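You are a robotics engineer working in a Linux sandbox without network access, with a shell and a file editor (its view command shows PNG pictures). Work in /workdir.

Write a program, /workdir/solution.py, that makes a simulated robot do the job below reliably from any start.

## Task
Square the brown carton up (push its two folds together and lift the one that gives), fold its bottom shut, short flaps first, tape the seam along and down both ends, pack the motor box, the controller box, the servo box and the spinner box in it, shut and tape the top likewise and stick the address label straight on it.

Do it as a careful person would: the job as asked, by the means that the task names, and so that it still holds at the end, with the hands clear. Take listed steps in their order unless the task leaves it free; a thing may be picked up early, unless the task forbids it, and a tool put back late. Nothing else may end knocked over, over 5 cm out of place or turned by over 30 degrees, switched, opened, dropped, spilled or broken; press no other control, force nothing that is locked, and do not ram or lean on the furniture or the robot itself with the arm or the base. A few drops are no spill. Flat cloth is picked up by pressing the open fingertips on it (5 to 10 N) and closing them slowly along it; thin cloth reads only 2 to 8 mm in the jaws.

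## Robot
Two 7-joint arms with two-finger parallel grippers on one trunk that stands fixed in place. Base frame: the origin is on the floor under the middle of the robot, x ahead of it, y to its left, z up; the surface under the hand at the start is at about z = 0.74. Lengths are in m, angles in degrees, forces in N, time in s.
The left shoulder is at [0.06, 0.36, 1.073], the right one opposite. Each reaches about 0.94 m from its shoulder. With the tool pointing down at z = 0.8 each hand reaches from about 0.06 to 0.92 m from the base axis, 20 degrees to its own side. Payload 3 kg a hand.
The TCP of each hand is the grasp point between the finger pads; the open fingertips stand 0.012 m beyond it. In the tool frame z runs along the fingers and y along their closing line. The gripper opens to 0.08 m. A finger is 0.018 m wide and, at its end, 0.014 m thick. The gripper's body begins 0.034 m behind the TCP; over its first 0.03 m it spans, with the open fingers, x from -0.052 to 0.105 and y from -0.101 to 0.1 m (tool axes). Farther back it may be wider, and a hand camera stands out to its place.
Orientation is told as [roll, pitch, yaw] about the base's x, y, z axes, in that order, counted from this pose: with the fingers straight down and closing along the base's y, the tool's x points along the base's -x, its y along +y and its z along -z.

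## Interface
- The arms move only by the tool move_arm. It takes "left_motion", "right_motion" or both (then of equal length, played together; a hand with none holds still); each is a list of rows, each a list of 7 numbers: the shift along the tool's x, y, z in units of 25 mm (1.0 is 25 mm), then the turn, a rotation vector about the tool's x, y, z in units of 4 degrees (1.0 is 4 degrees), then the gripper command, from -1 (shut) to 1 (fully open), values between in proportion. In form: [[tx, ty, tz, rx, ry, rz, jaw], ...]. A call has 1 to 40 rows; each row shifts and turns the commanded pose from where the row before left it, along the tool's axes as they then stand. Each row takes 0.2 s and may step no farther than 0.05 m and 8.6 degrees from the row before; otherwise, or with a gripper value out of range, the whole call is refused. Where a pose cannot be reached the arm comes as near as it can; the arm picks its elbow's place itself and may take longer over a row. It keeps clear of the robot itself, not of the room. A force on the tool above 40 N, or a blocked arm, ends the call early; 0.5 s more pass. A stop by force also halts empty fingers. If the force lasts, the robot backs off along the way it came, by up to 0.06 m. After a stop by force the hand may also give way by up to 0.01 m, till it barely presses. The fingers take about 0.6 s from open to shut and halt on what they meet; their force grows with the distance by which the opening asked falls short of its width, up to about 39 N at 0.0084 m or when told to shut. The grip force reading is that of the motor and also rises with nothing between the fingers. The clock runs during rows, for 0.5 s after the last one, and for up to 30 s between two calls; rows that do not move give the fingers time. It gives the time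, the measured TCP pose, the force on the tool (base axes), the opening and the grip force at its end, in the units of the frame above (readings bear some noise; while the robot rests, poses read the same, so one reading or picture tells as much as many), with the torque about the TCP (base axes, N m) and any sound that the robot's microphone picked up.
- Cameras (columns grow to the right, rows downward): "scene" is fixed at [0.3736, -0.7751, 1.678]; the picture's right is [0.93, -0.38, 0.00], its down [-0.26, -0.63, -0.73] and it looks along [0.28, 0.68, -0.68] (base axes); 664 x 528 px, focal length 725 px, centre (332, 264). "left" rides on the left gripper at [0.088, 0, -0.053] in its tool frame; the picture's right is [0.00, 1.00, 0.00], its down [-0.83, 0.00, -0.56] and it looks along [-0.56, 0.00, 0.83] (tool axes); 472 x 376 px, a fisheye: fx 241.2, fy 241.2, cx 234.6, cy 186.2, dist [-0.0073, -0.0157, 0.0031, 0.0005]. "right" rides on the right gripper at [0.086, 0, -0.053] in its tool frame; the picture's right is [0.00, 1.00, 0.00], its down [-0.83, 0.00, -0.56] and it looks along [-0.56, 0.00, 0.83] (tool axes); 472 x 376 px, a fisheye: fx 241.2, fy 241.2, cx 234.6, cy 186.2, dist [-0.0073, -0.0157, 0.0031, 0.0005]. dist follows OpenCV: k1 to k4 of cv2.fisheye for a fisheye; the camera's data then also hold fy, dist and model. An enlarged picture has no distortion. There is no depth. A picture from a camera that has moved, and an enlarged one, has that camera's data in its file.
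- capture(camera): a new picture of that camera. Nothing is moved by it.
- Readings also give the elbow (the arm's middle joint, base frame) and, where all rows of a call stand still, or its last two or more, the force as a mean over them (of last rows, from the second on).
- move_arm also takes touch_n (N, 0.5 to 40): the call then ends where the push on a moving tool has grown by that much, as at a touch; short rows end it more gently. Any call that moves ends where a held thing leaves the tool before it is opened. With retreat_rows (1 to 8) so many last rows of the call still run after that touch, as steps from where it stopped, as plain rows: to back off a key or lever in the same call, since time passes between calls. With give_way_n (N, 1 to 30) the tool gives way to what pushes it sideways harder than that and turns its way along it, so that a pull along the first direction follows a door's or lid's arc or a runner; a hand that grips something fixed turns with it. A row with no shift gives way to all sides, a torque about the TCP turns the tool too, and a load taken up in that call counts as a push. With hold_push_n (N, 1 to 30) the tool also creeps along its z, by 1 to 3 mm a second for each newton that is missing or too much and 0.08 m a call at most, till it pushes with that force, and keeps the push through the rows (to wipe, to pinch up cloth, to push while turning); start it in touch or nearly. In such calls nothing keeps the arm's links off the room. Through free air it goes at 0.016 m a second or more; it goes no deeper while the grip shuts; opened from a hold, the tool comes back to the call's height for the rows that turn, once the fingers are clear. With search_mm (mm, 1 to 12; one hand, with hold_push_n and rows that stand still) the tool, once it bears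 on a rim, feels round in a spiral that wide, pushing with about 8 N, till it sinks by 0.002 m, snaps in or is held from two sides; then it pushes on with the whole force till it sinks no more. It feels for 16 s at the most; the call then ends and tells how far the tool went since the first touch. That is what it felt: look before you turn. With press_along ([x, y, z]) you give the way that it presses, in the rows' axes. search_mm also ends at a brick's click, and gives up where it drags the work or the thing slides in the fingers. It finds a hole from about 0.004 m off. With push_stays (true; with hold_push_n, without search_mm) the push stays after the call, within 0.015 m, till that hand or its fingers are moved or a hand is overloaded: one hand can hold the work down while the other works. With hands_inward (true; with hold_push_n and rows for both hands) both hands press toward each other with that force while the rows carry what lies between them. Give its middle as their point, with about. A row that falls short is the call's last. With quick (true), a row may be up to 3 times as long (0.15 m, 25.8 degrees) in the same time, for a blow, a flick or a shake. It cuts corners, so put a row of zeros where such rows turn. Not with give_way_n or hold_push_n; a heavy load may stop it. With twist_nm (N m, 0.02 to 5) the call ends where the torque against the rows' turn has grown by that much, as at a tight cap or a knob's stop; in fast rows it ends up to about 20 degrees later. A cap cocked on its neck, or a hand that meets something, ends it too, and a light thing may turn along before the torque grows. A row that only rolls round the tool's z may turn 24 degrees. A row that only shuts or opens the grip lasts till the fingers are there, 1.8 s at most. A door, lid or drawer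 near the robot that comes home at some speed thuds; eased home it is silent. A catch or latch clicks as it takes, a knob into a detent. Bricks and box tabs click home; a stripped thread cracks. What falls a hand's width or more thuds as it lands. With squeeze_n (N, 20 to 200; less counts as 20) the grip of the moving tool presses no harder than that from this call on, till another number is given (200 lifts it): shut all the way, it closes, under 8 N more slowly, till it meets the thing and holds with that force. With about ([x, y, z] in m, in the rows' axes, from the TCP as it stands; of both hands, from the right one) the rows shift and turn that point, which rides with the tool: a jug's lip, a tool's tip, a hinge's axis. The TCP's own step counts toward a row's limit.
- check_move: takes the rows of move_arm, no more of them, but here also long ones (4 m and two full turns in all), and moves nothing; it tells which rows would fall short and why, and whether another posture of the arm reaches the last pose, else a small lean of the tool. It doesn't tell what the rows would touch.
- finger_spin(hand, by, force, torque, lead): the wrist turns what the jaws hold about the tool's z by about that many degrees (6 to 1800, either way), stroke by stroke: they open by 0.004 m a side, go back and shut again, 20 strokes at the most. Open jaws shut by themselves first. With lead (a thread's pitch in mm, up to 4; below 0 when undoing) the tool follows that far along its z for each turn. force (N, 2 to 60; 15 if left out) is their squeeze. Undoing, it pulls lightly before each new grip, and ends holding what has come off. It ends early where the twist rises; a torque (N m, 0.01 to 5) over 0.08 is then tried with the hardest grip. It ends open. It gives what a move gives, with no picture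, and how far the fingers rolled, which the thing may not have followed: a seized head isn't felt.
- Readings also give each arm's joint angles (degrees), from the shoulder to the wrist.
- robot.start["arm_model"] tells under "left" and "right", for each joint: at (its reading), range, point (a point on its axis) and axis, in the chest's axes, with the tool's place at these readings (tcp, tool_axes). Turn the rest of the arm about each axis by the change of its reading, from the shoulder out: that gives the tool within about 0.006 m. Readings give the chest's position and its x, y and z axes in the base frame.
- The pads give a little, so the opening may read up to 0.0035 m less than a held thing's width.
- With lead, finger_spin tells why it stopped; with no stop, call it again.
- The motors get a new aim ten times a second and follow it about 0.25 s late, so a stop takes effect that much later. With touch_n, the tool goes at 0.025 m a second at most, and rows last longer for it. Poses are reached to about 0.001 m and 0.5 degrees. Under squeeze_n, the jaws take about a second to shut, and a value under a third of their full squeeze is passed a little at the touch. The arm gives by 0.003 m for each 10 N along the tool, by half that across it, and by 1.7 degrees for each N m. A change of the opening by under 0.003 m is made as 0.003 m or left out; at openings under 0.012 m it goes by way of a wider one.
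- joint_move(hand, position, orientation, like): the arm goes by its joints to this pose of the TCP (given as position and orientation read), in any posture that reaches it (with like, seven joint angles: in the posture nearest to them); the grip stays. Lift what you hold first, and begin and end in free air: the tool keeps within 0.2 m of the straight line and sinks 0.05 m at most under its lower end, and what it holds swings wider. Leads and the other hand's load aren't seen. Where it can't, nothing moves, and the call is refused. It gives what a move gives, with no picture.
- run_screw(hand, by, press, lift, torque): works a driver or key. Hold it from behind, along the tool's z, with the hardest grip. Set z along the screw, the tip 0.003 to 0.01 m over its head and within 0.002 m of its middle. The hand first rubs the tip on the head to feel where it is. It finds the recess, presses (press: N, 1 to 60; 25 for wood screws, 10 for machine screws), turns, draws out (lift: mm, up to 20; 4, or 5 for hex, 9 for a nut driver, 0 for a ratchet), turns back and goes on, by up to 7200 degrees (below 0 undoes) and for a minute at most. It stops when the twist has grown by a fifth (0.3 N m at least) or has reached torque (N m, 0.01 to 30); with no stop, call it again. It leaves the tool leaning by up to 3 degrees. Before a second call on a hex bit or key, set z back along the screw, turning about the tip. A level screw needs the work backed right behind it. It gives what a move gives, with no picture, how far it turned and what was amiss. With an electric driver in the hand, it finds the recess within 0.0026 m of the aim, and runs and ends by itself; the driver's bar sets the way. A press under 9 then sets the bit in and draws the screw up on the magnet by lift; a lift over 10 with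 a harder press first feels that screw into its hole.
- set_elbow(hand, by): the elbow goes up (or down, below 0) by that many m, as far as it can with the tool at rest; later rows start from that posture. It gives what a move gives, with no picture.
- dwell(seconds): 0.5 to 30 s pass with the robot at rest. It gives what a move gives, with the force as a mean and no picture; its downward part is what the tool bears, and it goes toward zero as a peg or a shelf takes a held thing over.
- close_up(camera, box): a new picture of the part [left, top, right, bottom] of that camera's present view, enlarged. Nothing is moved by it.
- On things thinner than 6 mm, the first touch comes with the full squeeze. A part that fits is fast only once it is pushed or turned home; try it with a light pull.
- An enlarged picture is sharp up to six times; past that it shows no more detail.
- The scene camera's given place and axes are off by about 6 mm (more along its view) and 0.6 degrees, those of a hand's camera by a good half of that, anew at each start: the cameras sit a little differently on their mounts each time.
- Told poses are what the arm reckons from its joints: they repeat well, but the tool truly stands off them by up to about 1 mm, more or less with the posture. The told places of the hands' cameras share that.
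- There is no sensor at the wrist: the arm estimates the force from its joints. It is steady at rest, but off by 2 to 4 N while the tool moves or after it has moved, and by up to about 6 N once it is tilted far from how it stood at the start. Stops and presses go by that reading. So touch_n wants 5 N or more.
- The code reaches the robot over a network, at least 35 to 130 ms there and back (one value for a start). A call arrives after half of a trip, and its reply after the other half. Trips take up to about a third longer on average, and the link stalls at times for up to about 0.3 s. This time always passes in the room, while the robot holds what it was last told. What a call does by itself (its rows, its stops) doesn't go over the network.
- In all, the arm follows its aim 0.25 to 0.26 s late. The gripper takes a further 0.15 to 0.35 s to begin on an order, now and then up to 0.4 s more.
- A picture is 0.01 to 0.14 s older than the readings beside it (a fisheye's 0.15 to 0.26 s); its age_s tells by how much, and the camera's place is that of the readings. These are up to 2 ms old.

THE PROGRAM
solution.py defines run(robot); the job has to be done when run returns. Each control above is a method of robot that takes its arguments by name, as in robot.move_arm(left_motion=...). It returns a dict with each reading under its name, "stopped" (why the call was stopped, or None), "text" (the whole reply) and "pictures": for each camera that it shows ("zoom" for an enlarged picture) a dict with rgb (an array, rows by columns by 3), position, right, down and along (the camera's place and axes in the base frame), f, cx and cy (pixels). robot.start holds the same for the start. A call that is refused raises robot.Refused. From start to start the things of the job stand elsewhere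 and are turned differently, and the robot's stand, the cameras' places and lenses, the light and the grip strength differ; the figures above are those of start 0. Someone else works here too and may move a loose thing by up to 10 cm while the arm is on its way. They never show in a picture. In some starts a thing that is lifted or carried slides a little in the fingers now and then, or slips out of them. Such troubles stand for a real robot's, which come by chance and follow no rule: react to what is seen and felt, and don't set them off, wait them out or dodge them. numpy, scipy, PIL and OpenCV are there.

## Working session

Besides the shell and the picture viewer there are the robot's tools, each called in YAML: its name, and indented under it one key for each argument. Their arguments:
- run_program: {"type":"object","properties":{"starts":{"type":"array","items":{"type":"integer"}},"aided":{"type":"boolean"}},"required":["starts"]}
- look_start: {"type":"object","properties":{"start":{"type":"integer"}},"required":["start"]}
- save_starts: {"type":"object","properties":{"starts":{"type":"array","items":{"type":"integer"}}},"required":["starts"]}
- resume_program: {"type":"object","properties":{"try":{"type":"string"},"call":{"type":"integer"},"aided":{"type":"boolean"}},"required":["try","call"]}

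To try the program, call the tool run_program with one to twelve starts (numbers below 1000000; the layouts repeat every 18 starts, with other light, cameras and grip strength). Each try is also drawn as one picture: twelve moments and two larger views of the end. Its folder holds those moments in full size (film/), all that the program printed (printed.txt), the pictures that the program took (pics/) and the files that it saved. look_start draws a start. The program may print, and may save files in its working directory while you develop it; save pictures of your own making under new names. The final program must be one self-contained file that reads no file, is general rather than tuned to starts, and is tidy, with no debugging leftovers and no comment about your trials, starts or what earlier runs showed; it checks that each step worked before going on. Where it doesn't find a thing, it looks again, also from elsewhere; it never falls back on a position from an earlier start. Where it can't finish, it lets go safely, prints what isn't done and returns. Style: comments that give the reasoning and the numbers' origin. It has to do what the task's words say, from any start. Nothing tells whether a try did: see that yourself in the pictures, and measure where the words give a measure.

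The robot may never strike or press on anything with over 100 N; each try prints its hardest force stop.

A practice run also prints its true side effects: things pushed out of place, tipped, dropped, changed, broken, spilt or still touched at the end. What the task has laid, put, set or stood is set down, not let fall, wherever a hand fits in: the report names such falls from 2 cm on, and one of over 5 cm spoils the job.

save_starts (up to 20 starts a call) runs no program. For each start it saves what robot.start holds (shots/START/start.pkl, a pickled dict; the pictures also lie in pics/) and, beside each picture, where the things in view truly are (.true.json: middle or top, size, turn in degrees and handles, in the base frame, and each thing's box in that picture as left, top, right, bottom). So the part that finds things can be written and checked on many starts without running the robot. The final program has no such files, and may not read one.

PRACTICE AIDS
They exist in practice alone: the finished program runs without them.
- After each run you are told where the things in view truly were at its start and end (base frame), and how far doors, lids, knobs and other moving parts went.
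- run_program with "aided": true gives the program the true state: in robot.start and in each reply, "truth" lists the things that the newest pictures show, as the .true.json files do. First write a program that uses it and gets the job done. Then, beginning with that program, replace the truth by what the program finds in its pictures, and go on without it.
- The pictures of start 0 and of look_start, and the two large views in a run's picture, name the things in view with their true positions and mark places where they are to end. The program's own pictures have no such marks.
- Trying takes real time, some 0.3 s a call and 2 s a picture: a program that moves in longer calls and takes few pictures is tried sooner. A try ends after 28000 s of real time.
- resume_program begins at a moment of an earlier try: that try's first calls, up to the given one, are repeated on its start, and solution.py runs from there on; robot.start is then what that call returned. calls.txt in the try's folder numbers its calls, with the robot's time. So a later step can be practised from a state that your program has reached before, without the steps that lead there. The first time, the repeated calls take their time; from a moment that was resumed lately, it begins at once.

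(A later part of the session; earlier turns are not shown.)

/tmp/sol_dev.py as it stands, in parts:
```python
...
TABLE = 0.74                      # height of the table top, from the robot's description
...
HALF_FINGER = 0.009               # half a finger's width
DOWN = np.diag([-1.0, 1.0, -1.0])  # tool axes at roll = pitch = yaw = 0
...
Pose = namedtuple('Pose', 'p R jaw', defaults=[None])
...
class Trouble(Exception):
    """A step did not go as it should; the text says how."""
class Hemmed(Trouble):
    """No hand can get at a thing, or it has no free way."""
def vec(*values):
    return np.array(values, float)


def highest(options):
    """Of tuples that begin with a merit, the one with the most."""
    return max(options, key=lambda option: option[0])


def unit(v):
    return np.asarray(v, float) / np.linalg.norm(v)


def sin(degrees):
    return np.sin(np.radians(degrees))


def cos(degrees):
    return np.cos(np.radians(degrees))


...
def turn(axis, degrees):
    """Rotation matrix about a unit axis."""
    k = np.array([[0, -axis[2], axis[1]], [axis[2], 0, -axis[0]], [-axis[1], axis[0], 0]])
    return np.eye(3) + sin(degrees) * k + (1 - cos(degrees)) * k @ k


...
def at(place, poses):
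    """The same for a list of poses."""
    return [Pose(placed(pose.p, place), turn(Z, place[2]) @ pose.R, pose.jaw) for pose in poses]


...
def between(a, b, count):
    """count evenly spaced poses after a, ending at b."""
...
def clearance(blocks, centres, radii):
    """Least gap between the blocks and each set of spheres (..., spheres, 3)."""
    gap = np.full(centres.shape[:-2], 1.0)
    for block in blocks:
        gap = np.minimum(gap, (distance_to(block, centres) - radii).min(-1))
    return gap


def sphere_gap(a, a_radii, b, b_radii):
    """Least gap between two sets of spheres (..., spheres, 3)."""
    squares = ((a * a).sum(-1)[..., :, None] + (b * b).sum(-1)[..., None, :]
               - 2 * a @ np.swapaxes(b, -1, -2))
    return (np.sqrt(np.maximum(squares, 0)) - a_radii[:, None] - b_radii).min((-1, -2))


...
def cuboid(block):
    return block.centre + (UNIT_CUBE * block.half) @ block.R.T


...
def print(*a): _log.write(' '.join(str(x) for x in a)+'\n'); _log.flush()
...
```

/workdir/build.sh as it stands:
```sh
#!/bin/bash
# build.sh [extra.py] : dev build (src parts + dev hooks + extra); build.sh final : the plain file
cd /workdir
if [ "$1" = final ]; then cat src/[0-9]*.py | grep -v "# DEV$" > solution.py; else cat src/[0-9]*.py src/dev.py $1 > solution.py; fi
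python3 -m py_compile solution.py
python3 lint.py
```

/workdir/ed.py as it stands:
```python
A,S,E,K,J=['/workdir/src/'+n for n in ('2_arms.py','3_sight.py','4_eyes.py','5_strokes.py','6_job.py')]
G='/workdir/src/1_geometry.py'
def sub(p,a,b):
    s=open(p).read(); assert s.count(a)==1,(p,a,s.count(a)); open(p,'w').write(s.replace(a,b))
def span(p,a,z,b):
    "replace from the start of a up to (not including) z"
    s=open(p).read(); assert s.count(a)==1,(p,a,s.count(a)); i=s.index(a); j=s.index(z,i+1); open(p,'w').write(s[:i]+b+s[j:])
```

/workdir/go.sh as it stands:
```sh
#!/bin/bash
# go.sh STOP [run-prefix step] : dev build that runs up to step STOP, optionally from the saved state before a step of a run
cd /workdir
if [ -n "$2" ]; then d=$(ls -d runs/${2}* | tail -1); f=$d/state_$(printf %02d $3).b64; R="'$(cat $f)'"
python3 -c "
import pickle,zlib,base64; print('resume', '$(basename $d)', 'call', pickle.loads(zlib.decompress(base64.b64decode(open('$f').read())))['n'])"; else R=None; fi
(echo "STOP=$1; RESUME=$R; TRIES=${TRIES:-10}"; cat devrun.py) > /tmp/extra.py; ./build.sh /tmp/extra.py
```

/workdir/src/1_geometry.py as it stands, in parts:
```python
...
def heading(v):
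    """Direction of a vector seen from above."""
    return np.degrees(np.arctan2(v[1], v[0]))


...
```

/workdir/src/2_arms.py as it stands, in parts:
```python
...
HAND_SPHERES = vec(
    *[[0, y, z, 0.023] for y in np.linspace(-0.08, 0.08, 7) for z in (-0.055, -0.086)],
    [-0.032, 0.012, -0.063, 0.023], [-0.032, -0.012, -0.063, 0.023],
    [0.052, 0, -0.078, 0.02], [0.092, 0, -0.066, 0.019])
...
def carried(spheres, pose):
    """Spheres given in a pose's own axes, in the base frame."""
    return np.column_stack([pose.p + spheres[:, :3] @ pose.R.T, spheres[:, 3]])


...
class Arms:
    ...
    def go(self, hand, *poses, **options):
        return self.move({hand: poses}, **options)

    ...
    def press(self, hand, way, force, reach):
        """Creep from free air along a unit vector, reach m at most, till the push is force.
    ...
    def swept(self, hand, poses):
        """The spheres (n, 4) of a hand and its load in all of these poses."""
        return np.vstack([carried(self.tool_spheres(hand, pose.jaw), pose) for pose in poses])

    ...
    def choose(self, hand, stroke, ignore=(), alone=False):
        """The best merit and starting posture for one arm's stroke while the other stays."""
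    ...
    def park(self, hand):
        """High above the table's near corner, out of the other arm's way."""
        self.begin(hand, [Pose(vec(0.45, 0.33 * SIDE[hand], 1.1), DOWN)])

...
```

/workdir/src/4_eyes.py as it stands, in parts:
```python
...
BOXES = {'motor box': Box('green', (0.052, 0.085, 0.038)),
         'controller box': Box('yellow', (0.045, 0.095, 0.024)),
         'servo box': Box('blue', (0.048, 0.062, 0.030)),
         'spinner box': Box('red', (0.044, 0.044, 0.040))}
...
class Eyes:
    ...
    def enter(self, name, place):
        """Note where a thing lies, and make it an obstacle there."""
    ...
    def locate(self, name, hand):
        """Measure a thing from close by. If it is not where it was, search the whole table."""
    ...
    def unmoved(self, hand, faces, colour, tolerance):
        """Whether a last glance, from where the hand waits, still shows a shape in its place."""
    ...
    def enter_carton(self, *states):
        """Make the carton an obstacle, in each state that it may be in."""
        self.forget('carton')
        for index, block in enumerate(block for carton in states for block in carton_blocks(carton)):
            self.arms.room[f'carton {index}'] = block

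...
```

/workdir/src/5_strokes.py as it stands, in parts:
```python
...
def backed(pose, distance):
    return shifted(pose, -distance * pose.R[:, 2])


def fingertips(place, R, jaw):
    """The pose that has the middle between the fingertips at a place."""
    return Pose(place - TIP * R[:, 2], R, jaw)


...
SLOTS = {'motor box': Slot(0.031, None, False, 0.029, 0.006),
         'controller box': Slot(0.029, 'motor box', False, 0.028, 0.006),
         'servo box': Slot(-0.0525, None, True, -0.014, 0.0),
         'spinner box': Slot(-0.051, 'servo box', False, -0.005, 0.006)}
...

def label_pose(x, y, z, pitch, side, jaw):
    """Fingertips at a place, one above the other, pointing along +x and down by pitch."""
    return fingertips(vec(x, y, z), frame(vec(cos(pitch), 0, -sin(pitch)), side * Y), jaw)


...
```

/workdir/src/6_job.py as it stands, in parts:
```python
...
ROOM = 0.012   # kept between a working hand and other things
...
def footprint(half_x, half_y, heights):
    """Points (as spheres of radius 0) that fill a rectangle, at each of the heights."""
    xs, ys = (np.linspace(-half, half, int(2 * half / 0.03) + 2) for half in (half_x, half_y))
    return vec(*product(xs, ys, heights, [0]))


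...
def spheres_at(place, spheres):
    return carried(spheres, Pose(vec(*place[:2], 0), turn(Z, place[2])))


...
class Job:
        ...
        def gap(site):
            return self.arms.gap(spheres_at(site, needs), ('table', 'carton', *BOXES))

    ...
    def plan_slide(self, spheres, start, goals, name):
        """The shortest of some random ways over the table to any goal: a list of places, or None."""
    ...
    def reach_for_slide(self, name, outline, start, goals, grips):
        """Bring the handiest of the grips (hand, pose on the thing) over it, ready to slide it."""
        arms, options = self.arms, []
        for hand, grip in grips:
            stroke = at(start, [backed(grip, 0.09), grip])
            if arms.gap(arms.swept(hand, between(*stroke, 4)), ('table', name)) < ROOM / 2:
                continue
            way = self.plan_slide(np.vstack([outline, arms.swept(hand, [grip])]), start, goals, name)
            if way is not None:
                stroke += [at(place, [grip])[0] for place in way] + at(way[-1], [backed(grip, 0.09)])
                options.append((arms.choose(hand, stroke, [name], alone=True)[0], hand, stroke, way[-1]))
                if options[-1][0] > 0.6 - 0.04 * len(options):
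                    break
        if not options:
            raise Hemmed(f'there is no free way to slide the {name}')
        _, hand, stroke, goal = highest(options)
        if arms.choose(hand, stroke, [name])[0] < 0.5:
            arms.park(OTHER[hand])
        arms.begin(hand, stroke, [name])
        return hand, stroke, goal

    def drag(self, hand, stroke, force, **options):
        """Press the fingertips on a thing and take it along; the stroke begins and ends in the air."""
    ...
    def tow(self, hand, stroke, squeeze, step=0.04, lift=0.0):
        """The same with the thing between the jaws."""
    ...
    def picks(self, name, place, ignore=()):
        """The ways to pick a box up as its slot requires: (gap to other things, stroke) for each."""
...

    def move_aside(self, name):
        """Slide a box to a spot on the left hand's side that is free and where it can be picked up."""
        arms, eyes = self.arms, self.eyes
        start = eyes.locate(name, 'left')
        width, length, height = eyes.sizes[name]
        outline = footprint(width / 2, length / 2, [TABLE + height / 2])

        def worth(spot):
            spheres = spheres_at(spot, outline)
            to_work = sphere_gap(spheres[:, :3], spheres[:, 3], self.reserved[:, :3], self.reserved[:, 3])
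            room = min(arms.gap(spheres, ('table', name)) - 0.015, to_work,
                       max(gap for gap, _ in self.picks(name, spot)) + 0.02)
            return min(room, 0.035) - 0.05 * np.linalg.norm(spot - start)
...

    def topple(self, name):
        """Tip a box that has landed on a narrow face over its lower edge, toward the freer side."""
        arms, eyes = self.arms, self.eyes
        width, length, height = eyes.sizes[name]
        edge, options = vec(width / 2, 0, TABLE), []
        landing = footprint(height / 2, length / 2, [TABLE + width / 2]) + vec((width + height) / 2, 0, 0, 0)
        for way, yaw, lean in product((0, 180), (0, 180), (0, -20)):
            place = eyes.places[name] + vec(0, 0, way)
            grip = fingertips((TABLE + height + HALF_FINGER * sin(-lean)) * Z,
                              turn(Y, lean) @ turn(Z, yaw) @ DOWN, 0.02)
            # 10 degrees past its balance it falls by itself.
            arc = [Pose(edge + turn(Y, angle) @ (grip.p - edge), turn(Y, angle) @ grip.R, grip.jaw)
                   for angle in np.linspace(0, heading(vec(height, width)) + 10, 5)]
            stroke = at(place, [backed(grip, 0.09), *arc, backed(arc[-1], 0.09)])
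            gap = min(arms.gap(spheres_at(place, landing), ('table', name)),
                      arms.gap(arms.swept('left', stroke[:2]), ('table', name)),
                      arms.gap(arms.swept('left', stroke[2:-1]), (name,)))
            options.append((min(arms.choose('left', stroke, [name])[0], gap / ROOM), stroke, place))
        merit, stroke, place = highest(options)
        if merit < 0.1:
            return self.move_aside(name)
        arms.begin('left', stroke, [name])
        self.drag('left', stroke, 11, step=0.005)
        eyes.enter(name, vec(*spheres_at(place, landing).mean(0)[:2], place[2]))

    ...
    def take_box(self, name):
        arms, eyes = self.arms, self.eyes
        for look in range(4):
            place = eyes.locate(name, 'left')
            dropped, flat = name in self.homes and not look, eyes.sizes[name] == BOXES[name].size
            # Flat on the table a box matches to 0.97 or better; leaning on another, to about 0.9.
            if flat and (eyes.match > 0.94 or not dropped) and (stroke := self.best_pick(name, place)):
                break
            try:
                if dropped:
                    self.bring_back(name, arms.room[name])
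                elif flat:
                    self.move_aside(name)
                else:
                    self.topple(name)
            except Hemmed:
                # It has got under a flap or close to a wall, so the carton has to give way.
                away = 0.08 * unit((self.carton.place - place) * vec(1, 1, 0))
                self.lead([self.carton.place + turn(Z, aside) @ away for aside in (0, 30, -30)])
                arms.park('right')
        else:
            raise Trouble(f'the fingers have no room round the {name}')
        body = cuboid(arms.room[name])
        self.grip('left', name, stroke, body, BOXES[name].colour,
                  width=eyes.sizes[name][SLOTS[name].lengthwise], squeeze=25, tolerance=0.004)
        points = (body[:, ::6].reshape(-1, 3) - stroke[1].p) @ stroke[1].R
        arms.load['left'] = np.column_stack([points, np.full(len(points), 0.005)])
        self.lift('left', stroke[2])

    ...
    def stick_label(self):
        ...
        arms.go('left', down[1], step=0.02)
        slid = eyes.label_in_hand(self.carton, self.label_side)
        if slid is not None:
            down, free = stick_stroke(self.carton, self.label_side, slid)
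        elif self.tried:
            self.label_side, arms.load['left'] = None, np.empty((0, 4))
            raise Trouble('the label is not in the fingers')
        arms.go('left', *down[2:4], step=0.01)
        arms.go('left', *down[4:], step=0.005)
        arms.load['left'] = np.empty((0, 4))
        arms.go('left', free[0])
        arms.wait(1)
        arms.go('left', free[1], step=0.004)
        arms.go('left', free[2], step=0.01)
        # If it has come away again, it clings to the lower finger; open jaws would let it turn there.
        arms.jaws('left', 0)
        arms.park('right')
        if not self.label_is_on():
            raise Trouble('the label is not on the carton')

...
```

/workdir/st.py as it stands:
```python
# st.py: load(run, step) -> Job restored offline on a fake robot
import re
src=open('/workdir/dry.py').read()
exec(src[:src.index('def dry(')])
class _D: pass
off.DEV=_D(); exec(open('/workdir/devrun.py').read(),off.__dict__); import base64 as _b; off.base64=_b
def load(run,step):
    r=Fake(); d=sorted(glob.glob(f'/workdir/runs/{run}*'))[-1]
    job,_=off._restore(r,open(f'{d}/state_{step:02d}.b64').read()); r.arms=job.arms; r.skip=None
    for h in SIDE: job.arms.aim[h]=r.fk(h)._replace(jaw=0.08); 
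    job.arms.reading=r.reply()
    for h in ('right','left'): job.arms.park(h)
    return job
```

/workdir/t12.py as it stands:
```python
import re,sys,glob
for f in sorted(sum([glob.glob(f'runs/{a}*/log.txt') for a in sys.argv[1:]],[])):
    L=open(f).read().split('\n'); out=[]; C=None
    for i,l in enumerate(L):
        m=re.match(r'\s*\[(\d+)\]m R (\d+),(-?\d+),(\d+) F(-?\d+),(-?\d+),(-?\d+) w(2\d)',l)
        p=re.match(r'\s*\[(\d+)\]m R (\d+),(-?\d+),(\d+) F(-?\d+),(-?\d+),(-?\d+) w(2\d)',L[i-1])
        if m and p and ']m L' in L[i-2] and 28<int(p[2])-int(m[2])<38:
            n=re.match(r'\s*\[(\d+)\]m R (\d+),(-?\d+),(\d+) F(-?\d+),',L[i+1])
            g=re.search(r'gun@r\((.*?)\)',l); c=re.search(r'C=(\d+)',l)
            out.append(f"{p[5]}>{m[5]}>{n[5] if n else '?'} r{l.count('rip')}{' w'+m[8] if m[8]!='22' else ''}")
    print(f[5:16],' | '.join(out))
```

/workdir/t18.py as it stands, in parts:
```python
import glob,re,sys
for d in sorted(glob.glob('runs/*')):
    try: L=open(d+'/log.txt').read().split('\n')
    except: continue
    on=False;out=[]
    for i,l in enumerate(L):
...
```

View /workdir/runs/109_start79/film.png

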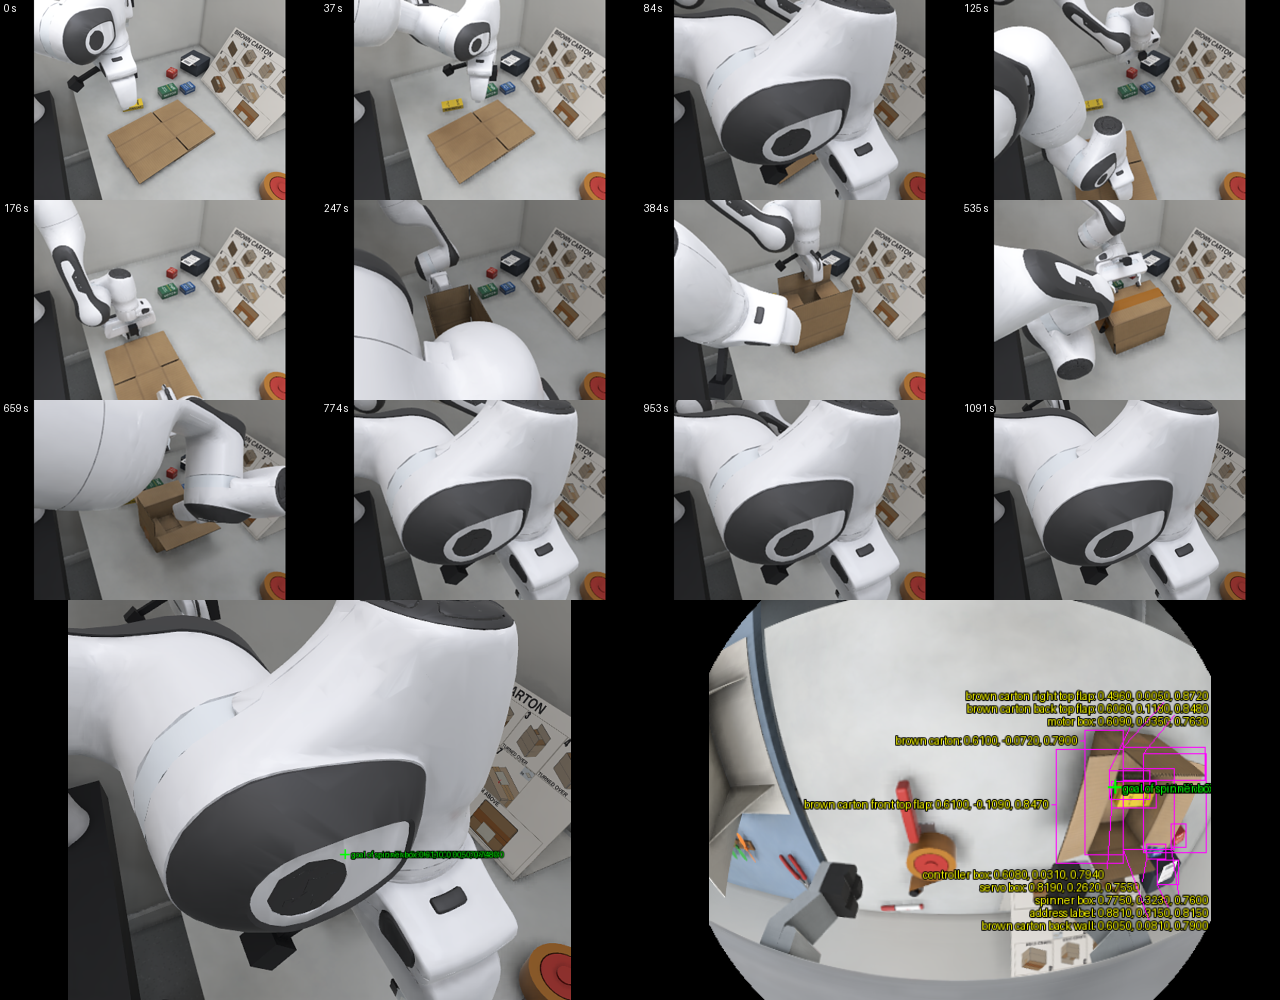

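```bash
cd /workdir && nproc && cat > e2.py <<'E'
from ed import *
span(J,"    def move_aside(self, name):","    def topple(self, name):",'''    def move_aside(self, name, urgent=False):
        """Move a box to a spot on the left hand's side that is free and where it can be picked up.

        If it is to be picked up next, it is urgent, and any such spot near by will do."""
        arms, eyes = self.arms, self.eyes
        start = eyes.locate(name, 'left')
        width, length, height = eyes.sizes[name]
        outline = footprint(width / 2, length / 2, [TABLE + height / 2])

        def worth(spot):
            spheres = spheres_at(spot, outline)
            room = min(arms.gap(spheres, ('table', name)) - (0 if urgent else 0.015),
                       max(gap for gap, _ in self.picks(name, spot)) + 0.02)
            if not urgent:
                room = min(room, sphere_gap(spheres[:, :3], spheres[:, 3], *np.split(self.reserved, [3], 1)))
            return min(room, 0.035) - (0.15 if urgent else 0.05) * np.linalg.norm(spot - start)
        spots = [vec(x, y, start[2]) for x, y in product(np.arange(0.37, 0.83, 0.025),
                                                         np.arange(0.12, 0.46, 0.025))]
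        spots = sorted(spots, key=worth, reverse=True)[:6]
        top = (TABLE + height) * Z
        # It is best taken by its sides. Where the fingers have no room for that, they press on its top.
        grips = [Pose(top - 0.006 * Z, turn(Z, yaw) @ turn(Y, lean) @ DOWN, width + 0.022)
                 for lean in (0, -25, 25) for yaw in (90, -90)]
        # Pressed in the middle, it would tip rather than slide.
        behind = 0.018 * turn(Z, -start[2]) @ unit((start - spots[0]) * vec(1, 1, 0))
        # Spread along the box the fingers also keep it from turning; shut, they fit in any way round.
        grips += [fingertips(top + behind * X, turn(Z, yaw) @ DOWN, length - 0.028) for yaw in (0, 180)]
        grips += [fingertips(top + behind + HALF_FINGER * sin(lean) * Z,
                             turn(Z, yaw - start[2]) @ turn(Y, -lean) @ DOWN, 0.0)
                  for lean in (0, 20, 35, 50) for yaw in (-90, 90, 0, -45, 45, -135, 135)]
        hand, stroke, goal = self.reach_for_slide(name, outline, start, spots,
                                                  [('left', grip) for grip in grips])
        if not eyes.unmoved(hand, cuboid(arms.room[name]), BOXES[name].colour, 0.005):
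            raise Trouble(f'the {name} has been moved')
        if stroke[1].p[2] < top[2]:
            self.tow(hand, stroke, 25, step=0.016, lift=0.003)
        else:
            self.drag(hand, stroke, 6, step=0.004, touch_n=15)
        eyes.enter(name, goal)
        if np.linalg.norm((eyes.locate(name, hand) - goal)[:2]) > 0.02:
            raise Trouble(f'the {name} has not followed the hand')

''')
sub(J,"*np.split(self.reserved, [3], 1)))","self.reserved[:, :3],\n                                            self.reserved[:, 3]))")
sub(J,"""                elif flat:
                    self.move_aside(name)""","""                elif flat:
                    self.move_aside(name, urgent=True)""")
sub(J,"""            return self.move_aside(name)""","""            return self.move_aside(name, urgent=True)""")
sub(J,"""        if not options:
            raise Hemmed(f'there is no free way to slide the {name}')
        _, hand, stroke, goal = highest(options)
""","""        merit, hand, stroke, goal = highest([(0, None, None, None), *options])
        if merit < 0.03:
            raise Hemmed(f'there is no free way to slide the {name}')
""")
E
python3 e2.py; ./go.sh 20; cat > t22.py <<'E'
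# Monte Carlo: a box is moved by up to 10 cm just before it is packed
import os; os.environ['OMP_NUM_THREADS']='1'; os.environ['OPENBLAS_NUM_THREADS']='1'
from st import *
import multiprocessing as mp, time
def one(arg):
    run,step,seed=arg
    try: job=load(run,step)
    except Exception as x: return None
    a=job.arms; e=job.eyes; name=list(SLOTS)[step-9]; rng=np.random.default_rng(seed)
    p0=e.places[name].copy()
    for k in range(200):
        ang=rng.uniform(0,360); p=p0+vec(*(rng.uniform(0.05,0.1)*vec(cos(ang),sin(ang))),0)
        w,l,h=e.sizes[name]
        if a.gap(spheres_at(p,footprint(w/2,l/2,[TABLE+0.005,TABLE+h])),('table',name))>0.008: break
    e.enter(name,p); log=[]
    e.locate=lambda n,h: e.places[n]; e.unmoved=lambda *x:True; e.match=1
    a.press=lambda *x:None; a.robot.skip=name
    job.grip=lambda *x,**k: log.append('grip'); job.lift=lambda *x:None
    def look(): e.enter_carton(job.carton); log.append('lead'); return job.carton
    job.look_at_carton=look
    t0=job.tow; d0=job.drag
    job.tow=lambda *x,**k:(log.append('tow'),t0(*x,**k)); job.drag=lambda *x,**k:(log.append('drag'),d0(*x,**k))
    t=time.time()
    for job.tried in range(3):
        try: job.take_box(name); break
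        except Trouble as x: log.append(str(x)); a.park('left')
    return run,step,seed,p.round(3).tolist(),log,round(time.time()-t)
if __name__=='__main__':
    runs=[os.path.basename(d) for d in sorted(glob.glob('runs/10[589]_*'))]
    lo,hi=int(sys.argv[1]),int(sys.argv[2])
    args=[(r,s,1000*k+i*10+s) for k in range(lo,hi) for i,r in enumerate(runs) for s in (9,10,11,12)]
    from collections import Counter; C=Counter()
    with mp.Pool(os.cpu_count()) as P:
        for r in P.imap_unordered(one,args):
            if r is None: continue
            C[' '.join(r[4])[:80]]+=1
            if r[4][-1]!='grip' or r[5]>25: print(r,flush=True)
    for k,v in C.most_common(): print(v,k)
E
time python3 t22.py 0 2 2>&1 | cut -c1-230 | tail -40
```

```text
2
('105_start57', 11, 41, [0.782, 0.529, 296.16], ['tow', 'lead', 'tow', 'lead', 'the left arm has no posture for its next stroke', 'the left arm has no posture for its next stroke', 'the left arm has no posture for its next stroke'
('105_start59', 9, 59, [0.515, 0.237, 258.603], ['drag', 'drag', 'drag', 'drag', 'the fingers have no room round the motor box', 'drag', 'drag', 'drag', 'drag', 'the fingers have no room round the motor box', 'drag', 'drag', 'drag
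('108_start70', 12, 172, [0.909, 0.486, 162.968], ['tow', 'lead', 'the left arm has no posture for its next stroke', 'the left arm has no posture for its next stroke', 'the left arm has no posture for its next stroke'], 3)
/workdir/src/1_geometry.py:53: RuntimeWarning: invalid value encountered in divide
  return np.asarray(v, float) / np.linalg.norm(v)
('108_start72', 11, 191, [0.748, 0.215, 346.193], ['tow', 'tow', 'tow', 'tow', 'the fingers have no room round the servo box', 'tow', 'tow', 'tow', 'tow', 'the fingers have no room round the servo box', 'tow', 'drag', 'drag', 'dra
('105_start59', 9, 1059, [0.511, 0.233, 258.603], ['drag', 'tow', 'drag', 'drag', 'the fingers have no room round the motor box', 'drag', 'drag', 'drag', 'drag', 'the fingers have no room round the motor box', 'drag', 'drag', 'dra
('108_start70', 12, 1172, [0.915, 0.358, 162.968], ['tow', 'lead', 'tow', 'lead', 'tow', 'lead', 'tow', 'lead', 'the fingers have no room round the spinner box', 'the left arm has no posture for its next stroke', 'the left arm has
/workdir/src/1_geometry.py:53: RuntimeWarning: invalid value encountered in divide
  return np.asarray(v, float) / np.linalg.norm(v)
('108_start72', 11, 1191, [0.834, 0.213, 346.193], ['tow', 'tow', 'tow', 'tow', 'the fingers have no room round the servo box', 'tow', 'tow', 'tow', 'tow', 'the fingers have no room round the servo box', 'tow', 'tow', 'tow', 'tow'
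('105_start63', 9, 1099, [0.891, 0.476, 254.682], ['tow', 'lead', 'tow', 'lead', 'tow', 'lead', 'there is no free way to slide the carton', 'there is no free way to slide the carton', 'there is no free way to slide the carton'], 5
('109_start69', 12, 1222, [0.827, 0.298, -0.105], ['tow', 'lead', 'tow', 'lead', 'the left arm has no posture for its next stroke', 'the left arm has no posture for its next stroke', 'the left arm has no posture for its next strok
136 grip
45 drag grip
17 tow grip
6 tow lead grip
4 tow lead drag grip
3 tow lead tow grip
2 tow lead tow lead the left arm has no posture for its next stroke the left arm h
2 tow tow tow tow the fingers have no room round the servo box tow tow tow tow the
1 tow tow grip
1 drag drag drag drag the fingers have no room round the motor box drag drag drag 
1 tow lead the left arm has no posture for its next stroke the left arm has no pos
1 drag drag grip
1 drag tow drag drag the fingers have no room round the motor box drag drag drag d
1 tow lead tow lead tow lead tow lead the fingers have no room round the spinner b
1 tow lead tow lead tow lead there is no free way to slide the carton there is no 
real	1m54.500s
user	3m45.758s
sys	0m1.299s
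```

```bash
cd /workdir && cat > t23.py <<'E'
from st import *
import matplotlib; matplotlib.use('Agg')
E
python3 -c "import matplotlib" 2>&1 | tail -1; cat > t23.py <<'E'
from st import *
cases=[('105_start57', 11, [0.782, 0.529, 296.16]),('108_start70', 12, [0.909, 0.486, 162.968]),('108_start70', 12, [0.915, 0.358, 162.968]),('105_start63', 9, [0.891, 0.476, 254.682]),('109_start69', 12, [0.827, 0.298, -0.105]),('108_start72', 11, [0.748, 0.215, 346.193]),('105_start59', 9, [0.515, 0.237, 258.603]),('109_start79', 11, [0.819, 0.262, 95.1])]
ims=[]
for run,step,p in cases:
    job=load(run,step); a=job.arms; e=job.eyes; name=list(SLOTS)[step-9]; p0=e.places[name].copy(); e.enter(name,vec(*p))
    im=np.full((330,330,3),255,np.uint8)
    uv=lambda P:np.stack([(0.62-P[...,1])*480,(1.05-P[...,0])*480],-1).astype(np.int32)
    for k,b in a.room.items():
        if k in('table','mast') or 'col' in k: continue
        c=cuboid(b).reshape(-1,3)
        if k=='leaflet': c=c[c[:,2]>TABLE-0.02]
        cv2.polylines(im,[cv2.convexHull(uv(c))],True,(0,0,255) if k==name else (0,160,0) if k=='label' else (0,0,0),1)
    cv2.circle(im,tuple(int(v) for v in uv(p0)),3,(255,0,0),-1); cv2.putText(im,run[4:],(5,320),0,0.5,0)
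    ims.append(im)
    print(run,[(round(float(g),3),round(float(a.choose('left',s,[name],alone=True)[0]),2)) for g,s in job.picks(name,vec(*p))])
cv2.imwrite('v/a.png',np.vstack([np.hstack(ims[:4]),np.hstack(ims[4:])]))
E
python3 t23.py
```

```text
ModuleNotFoundError: No module named 'matplotlib'
105_start57 [(-0.024, -0.78), (-0.004, 0.94)]
108_start70 [(-0.031, -1.0), (-0.042, -1.0), (-0.024, -1.0), (-0.055, -1.0)]
108_start70 [(-0.01, -1.0), (-0.01, -1.0), (0.002, -1.0), (0.007, -1.0)]
105_start63 [(-0.013, -1.0), (-0.018, -1.0)]
109_start69 [(-0.027, 0.93), (-0.004, 0.92), (-0.028, 0.59), (-0.013, -1.0)]
108_start72 [(-0.024, 0.92), (0.012, 0.8)]
105_start59 [(0.018, 0.98), (-0.008, 0.61)]
109_start79 [(-0.002, 0.67), (-0.017, 0.94)]
```

View /workdir/v/a.png

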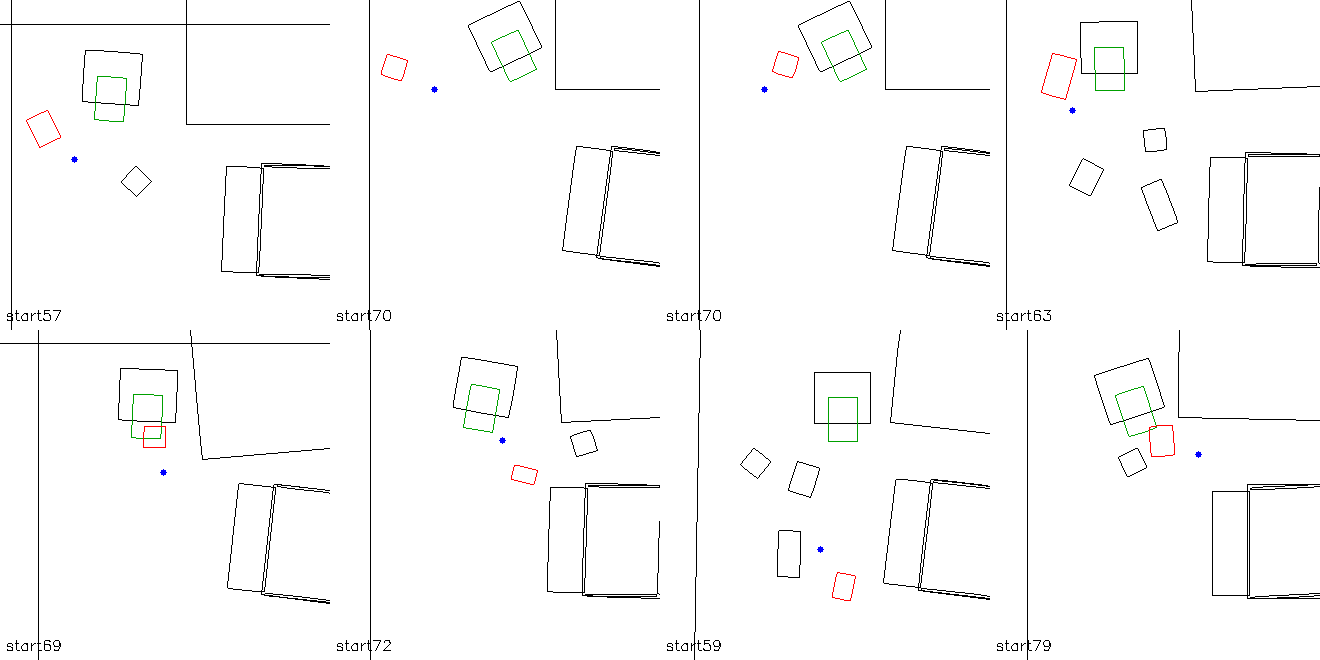

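```bash
cd /workdir && cat > t24.py <<'E'
from st import *
import time
cases=[('105_start57', 11, [0.782, 0.529, 296.16]),('108_start70', 12, [0.909, 0.486, 162.968]),('108_start70', 12, [0.915, 0.358, 162.968]),('105_start63', 9, [0.891, 0.476, 254.682]),('109_start69', 12, [0.827, 0.298, -0.105]),('109_start79', 11, [0.819, 0.262, 95.1])]
for run,step,p in cases:
    job=load(run,step); a=job.arms; e=job.eyes; name=list(SLOTS)[step-9]; start=vec(*p); e.enter(name,start)
    w,l,h=e.sizes[name]; top=(TABLE+h)*Z; ok=[]; n=0; t=time.time()
    for lean,yaw,roll in product((0,20,35,50),range(-135,180,45),(0,90,180,-90)):
        if lean==0 and roll: continue
        R=turn(Z,yaw-start[2])@turn(Y,-lean)@turn(Z,roll)@DOWN
        grip=fingertips(top+HALF_FINGER*sin(lean)*Z,R,0.0)
        s=at(start,[backed(grip,0.09),grip]); sw=a.swept('left',between(*s,4))
        g=a.gap(sw,('table',name)); gt=clearance([a.room['table']],sw[:,:3],sw[:,3])
        if g<0.004 or gt<0.004: continue
        n+=1; m=a.choose('left',s,[name],alone=True)[0]
        if m>0.05: ok.append(f'{lean}/{yaw}/{roll}:g{g*1000:.0f},m{m:.1f}')
    print(run,n,round(time.time()-t,1),' '.join(ok))
E
python3 t24.py
```

```text
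105_start57 8 0.2 0/90/0:g12,m0.3 20/0/90:g12,m0.3 20/45/90:g7,m0.9 35/0/90:g12,m0.3 35/45/90:g5,m0.9 35/45/-90:g15,m0.9 35/90/180:g9,m0.9
108_start70 10 0.2 35/45/90:g10,m0.5 50/45/0:g9,m0.9 50/45/90:g29,m0.9 50/45/180:g9,m0.9 50/45/-90:g10,m0.9
108_start70 52 0.8 20/0/0:g11,m0.6 20/0/90:g23,m0.6 20/0/180:g11,m0.6 20/0/-90:g34,m0.6 35/0/0:g13,m1.0 35/0/90:g21,m0.9 35/0/180:g13,m0.9 35/0/-90:g36,m0.9 35/45/90:g13,m0.7 35/45/-90:g5,m0.7 50/0/0:g16,m0.8 50/0/90:g19,m0.8 50/0/180:g16,m0.8 50/0/-90:g38,m0.8
105_start63 16 0.3 20/0/0:g4,m0.9 20/0/90:g18,m0.9 20/0/180:g4,m0.6 20/45/0:g4,m0.7 20/45/90:g10,m0.2 20/45/180:g4,m0.7 20/45/-90:g10,m0.7 35/0/90:g14,m0.9 35/45/90:g11,m0.9
109_start69 2 0.1 50/0/0:g8,m0.8 50/0/180:g8,m0.8
109_start79 21 0.5 0/-135/0:g12,m0.9 0/45/0:g5,m0.9 20/-45/90:g6,m1.0 20/-45/-90:g6,m0.9 20/0/0:g16,m0.8 20/0/90:g15,m0.9 20/0/180:g16,m0.9 20/0/-90:g15,m0.9 20/45/90:g8,m0.9 20/45/180:g26,m0.9 20/45/-90:g8,m0.9 20/90/0:g7,m0.6 20/90/90:g7,m0.7 20/90/180:g7,m0.7 20/90/-90:g16,m0.7 35/0/0:g23,m0.5 35/0/90:g22,m0.4 35/0/180:g22,m0.8 35/0/-90:g23,m0.9 35/45/180:g22,m0.6
```

```bash
cd /workdir && cat > e3.py <<'E'
from ed import *
sub(J,"""        grips += [fingertips(top + behind + HALF_FINGER * sin(lean) * Z,
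                             turn(Z, yaw - start[2]) @ turn(Y, -lean) @ DOWN, 0.0)
                  for lean in (0, 20, 35, 50) for yaw in (-90, 90, 0, -45, 45, -135, 135)]
        hand, stroke, goal = self.reach_for_slide(name, outline, start, spots,
                                                  [('left', grip) for grip in grips])
""","""        grips += [fingertips(top + behind + HALF_FINGER * sin(lean) * Z,
                             turn(Z, yaw - start[2]) @ turn(Y, -lean) @ turn(Z, roll) @ DOWN, 0.0)
                  for lean in (0, 20, 35, 50) for roll in (0, 180, 90, -90)[:4 if lean else 1]
                  for yaw in (-90, 90, 0, -45, 45, -135, 135)]
        hand, stroke, goal = self.reach_for_slide(name, outline, start, spots, [
            ('left', grip) for grip in grips if arms.gap(carried(HAND_SPHERES, grip), list(arms.room)[1:]) > 0.004])
""")
sub(J,"""        spots = sorted(spots, key=worth, reverse=True)[:6]
""","""        spots = sorted((spot for spot in spots if np.linalg.norm(spot - start) > 0.02), key=worth)[:-7:-1]
""")
E
python3 e3.py; ./go.sh 20; cat > t25.py <<'E'
from t22 import *
import t22
cases=[('105_start57', 11, [0.782, 0.529, 296.16]),('108_start70', 12, [0.909, 0.486, 162.968]),('108_start70', 12, [0.915, 0.358, 162.968]),('105_start63', 9, [0.891, 0.476, 254.682]),('109_start69', 12, [0.827, 0.298, -0.105]),('109_start79', 11, [0.819, 0.262, 95.1])]
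for run,step,p in cases:
    job=load(run,step); a=job.arms; e=job.eyes; name=list(SLOTS)[step-9]; start=vec(*p); e.enter(name,start)
    e.locate=lambda n,h: e.places[n]; e.unmoved=lambda *x:True
    def spy(name,outline,start,goals,grips):
        print(run,'goals',np.array(goals)[:,:2].round(2).tolist()); out=[]
        for i,(hand,grip) in enumerate(grips):
            stroke = at(start, [backed(grip, 0.09), grip])
            g=a.gap(a.swept(hand, between(*stroke, 4)), ('table', name))
            if g<ROOM/2: continue
            m=a.choose(hand,stroke,[name],alone=True)[0]
            if m<0.03: continue
            way=job.plan_slide(np.vstack([outline, a.swept(hand, [grip])]), start, goals, name)
            m2=None
            if way is not None:
                s2=stroke+[at(place, [grip])[0] for place in way] + at(way[-1], [backed(grip, 0.09)]); m2=round(float(a.choose(hand,s2,[name],alone=True)[0]),2)
            out.append((i,round(float(m),1),m2))
        print('  ',out); raise Hemmed('')
    job.reach_for_slide=spy
    with suppress(Hemmed): job.move_aside(name,True)
E
time python3 t25.py
```

```text
LINT undefined [] unused [] [] long ["            ('left', grip) for grip in g"]
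105_start57 goals [[0.75, 0.44], [0.72, 0.44], [0.75, 0.42], [0.7, 0.44], [0.77, 0.44], [0.72, 0.42]]
   [(61, 0.9, 0.87)]
108_start70 goals [[0.82, 0.44], [0.82, 0.42], [0.8, 0.44], [0.82, 0.39], [0.8, 0.42], [0.77, 0.44]]
   [(89, 0.8, 0.78)]
108_start70 goals [[0.82, 0.37], [0.82, 0.34], [0.82, 0.39], [0.82, 0.32], [0.82, 0.42], [0.82, 0.29]]
   [(59, 0.9, 0.93), (66, 0.9, 0.93), (87, 0.9, 0.63), (94, 0.9, 0.62)]
105_start63 goals [[0.82, 0.44], [0.8, 0.42], [0.8, 0.39], [0.82, 0.42], [0.8, 0.44], [0.8, 0.37]]
   [(31, 0.6, 0.57), (59, 0.9, 0.93)]
109_start69 goals [[0.8, 0.29], [0.8, 0.32], [0.8, 0.27], [0.8, 0.34], [0.77, 0.29], [0.77, 0.32]]
   []
109_start79 goals [[0.8, 0.24], [0.77, 0.19], [0.75, 0.19], [0.8, 0.19], [0.77, 0.24], [0.8, 0.17]]
   [(19, 0.9, 0.75), (26, 0.9, 0.92), (45, 0.8, 0.38), (52, 0.9, 0.76), (54, 0.8, 0.38)]
real	0m8.934s
user	0m8.827s
sys	0m0.104s
```

```bash
cd /workdir && cat > e4.py <<'E'
from ed import *
span(J,"""        top = (TABLE + height) * Z
        # It is best taken by its sides.""","        if not eyes.unmoved(hand, cuboid(arms.room[name])","""        grips = sliding_grips(eyes.sizes[name], start[2], heading(spots[0] - start))
        hand, stroke, goal = self.reach_for_slide(name, outline, start, spots, product(['left'], grips))
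""")
sub(J,"        if stroke[1].p[2] < top[2]:","        if stroke[1].p[2] < TABLE + height:")
sub(K,"""def label_pose(""",'''def sliding_grips(size, yaw, course):
    """The ways to get hold of a box, turned by yaw, so as to slide it on a course; the best first."""
    width, length, height = size
    top = (TABLE + height) * Z
    # It is taken by its sides. Where the fingers have no room for that, they press on its top.
    grips = [Pose(top - 0.006 * Z, turn(Z, way) @ turn(Y, lean) @ DOWN, width + 0.022)
             for lean in (0, -25, 25) for way in (90, -90)]
    # Pressed in the middle, it would tip rather than slide.
    behind = -0.018 * turn(Z, course - yaw) @ X
    # Spread along the box the fingers also keep it from turning; shut, they fit in any way round.
    grips += [fingertips(top + behind * X, turn(Z, way) @ DOWN, length - 0.028) for way in (0, 180)]
    grips += [fingertips(top + behind + 0.014 * sin(lean) * Z,
                         turn(Z, way - yaw) @ turn(Y, -lean) @ turn(Z, roll) @ DOWN, 0.0)
              for lean in (0, 20, 35, 50) for roll in (0, 180, 90, -90)[:4 if lean else 1]
              for way in (-90, 90, 0, -45, 45, -135, 135)]
    return [grip for grip in grips if (carried(HAND_SPHERES, grip) @ vec(0, 0, 1, -1)).min() > TABLE + 0.004]


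def label_pose(''')
E
python3 e4.py; ./go.sh 20; grep -n "def heading" -A3 src/1_geometry.py; sed -i "s/e.enter(name,p); log=\[\]/e.enter(name,p); log=[]\n    e.sizes[name]=BOXES[name].size; e.enter(name,p)/" t22.py; time python3 t22.py 0 5 2>&1 | cut -c1-200 | tail -30
```

```text
68:def heading(v):
69-    """Direction of a vector seen from above."""
70-    return np.degrees(np.arctan2(v[1], v[0]))
71-
('108_start65', 12, 1122, [0.808, 0.276, 335.709], ['tow', 'lead', 'tow', 'lead', 'tow', 'lead', 'tow', 'lead', 'the fingers have no room round the spinner box', 'the left arm has no posture for its n
('109_start69', 12, 1222, [0.827, 0.298, -0.105], ['tow', 'lead', 'tow', 'lead', 'the left arm has no posture for its next stroke', 'the left arm has no posture for its next stroke', 'the left arm has
361 grip
132 drag grip
36 tow grip
6 tow lead grip
4 drag tow grip
3 tow lead drag grip
3 drag drag grip
2 drag drag drag grip
2 tow lead tow grip
1 tow tow grip
1 tow lead tow lead tow lead tow lead the fingers have no room round the spinner b
1 tow lead tow lead the left arm has no posture for its next stroke the left arm h
1 drag tow lead grip
1 drag drag tow drag the fingers have no room round the servo box tow drag tow gri
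1 tow tow tow grip
real	3m0.042s
user	5m55.237s
sys	0m1.891s
```

```bash
cd /workdir && python3 - <<'E'
from ed import *
sub(J,"""        arms.go('left', *down[4:], step=0.005)
        arms.load""","""        arms.go('left', *down[4:], step=0.005)
        # The glue takes better under some pressure.
        with suppress(Trouble):
            arms.press('left', -Z, 6, 0.004)
        arms.load""")
E
./go.sh 20; python3 t18.py | tail -9; python3 t12.py 2>&1 | tail -12 | cut -c1-200
```

```text
109_start67 slid1.6 z863 F1,0,3 851/t1->t20
109_start69 slid2.2 z864 F-0,2,0 851/t0->t1
109_start74 slid4.0 z867 F0,-2,2 851/t0->t1
109_start75 slid0.3 z862 F-1,0,3 851/t0->t15 | FAIL | slid0.5 z863 F-1,0,4 851/t0->t14 | FAIL | slid1.2 z863 F-1,1,5 851/t1->t3
109_start76 slid6.3 z867 F2,2,2 851/t1->t5
109_start77 slid3.2 z865 F-0,1,4 851/t0->t14 | FAIL | slid3.5 z865 F0,-1,5 851/t1->t4
109_start78 slid3.0 z864 F1,1,4 851/t2->t19
109_start80 slid-0.2 z863 F1,2,4 851/t1->t1
109_start81 slid3.4 z865 F0,-2,1 851/t1->t1
```

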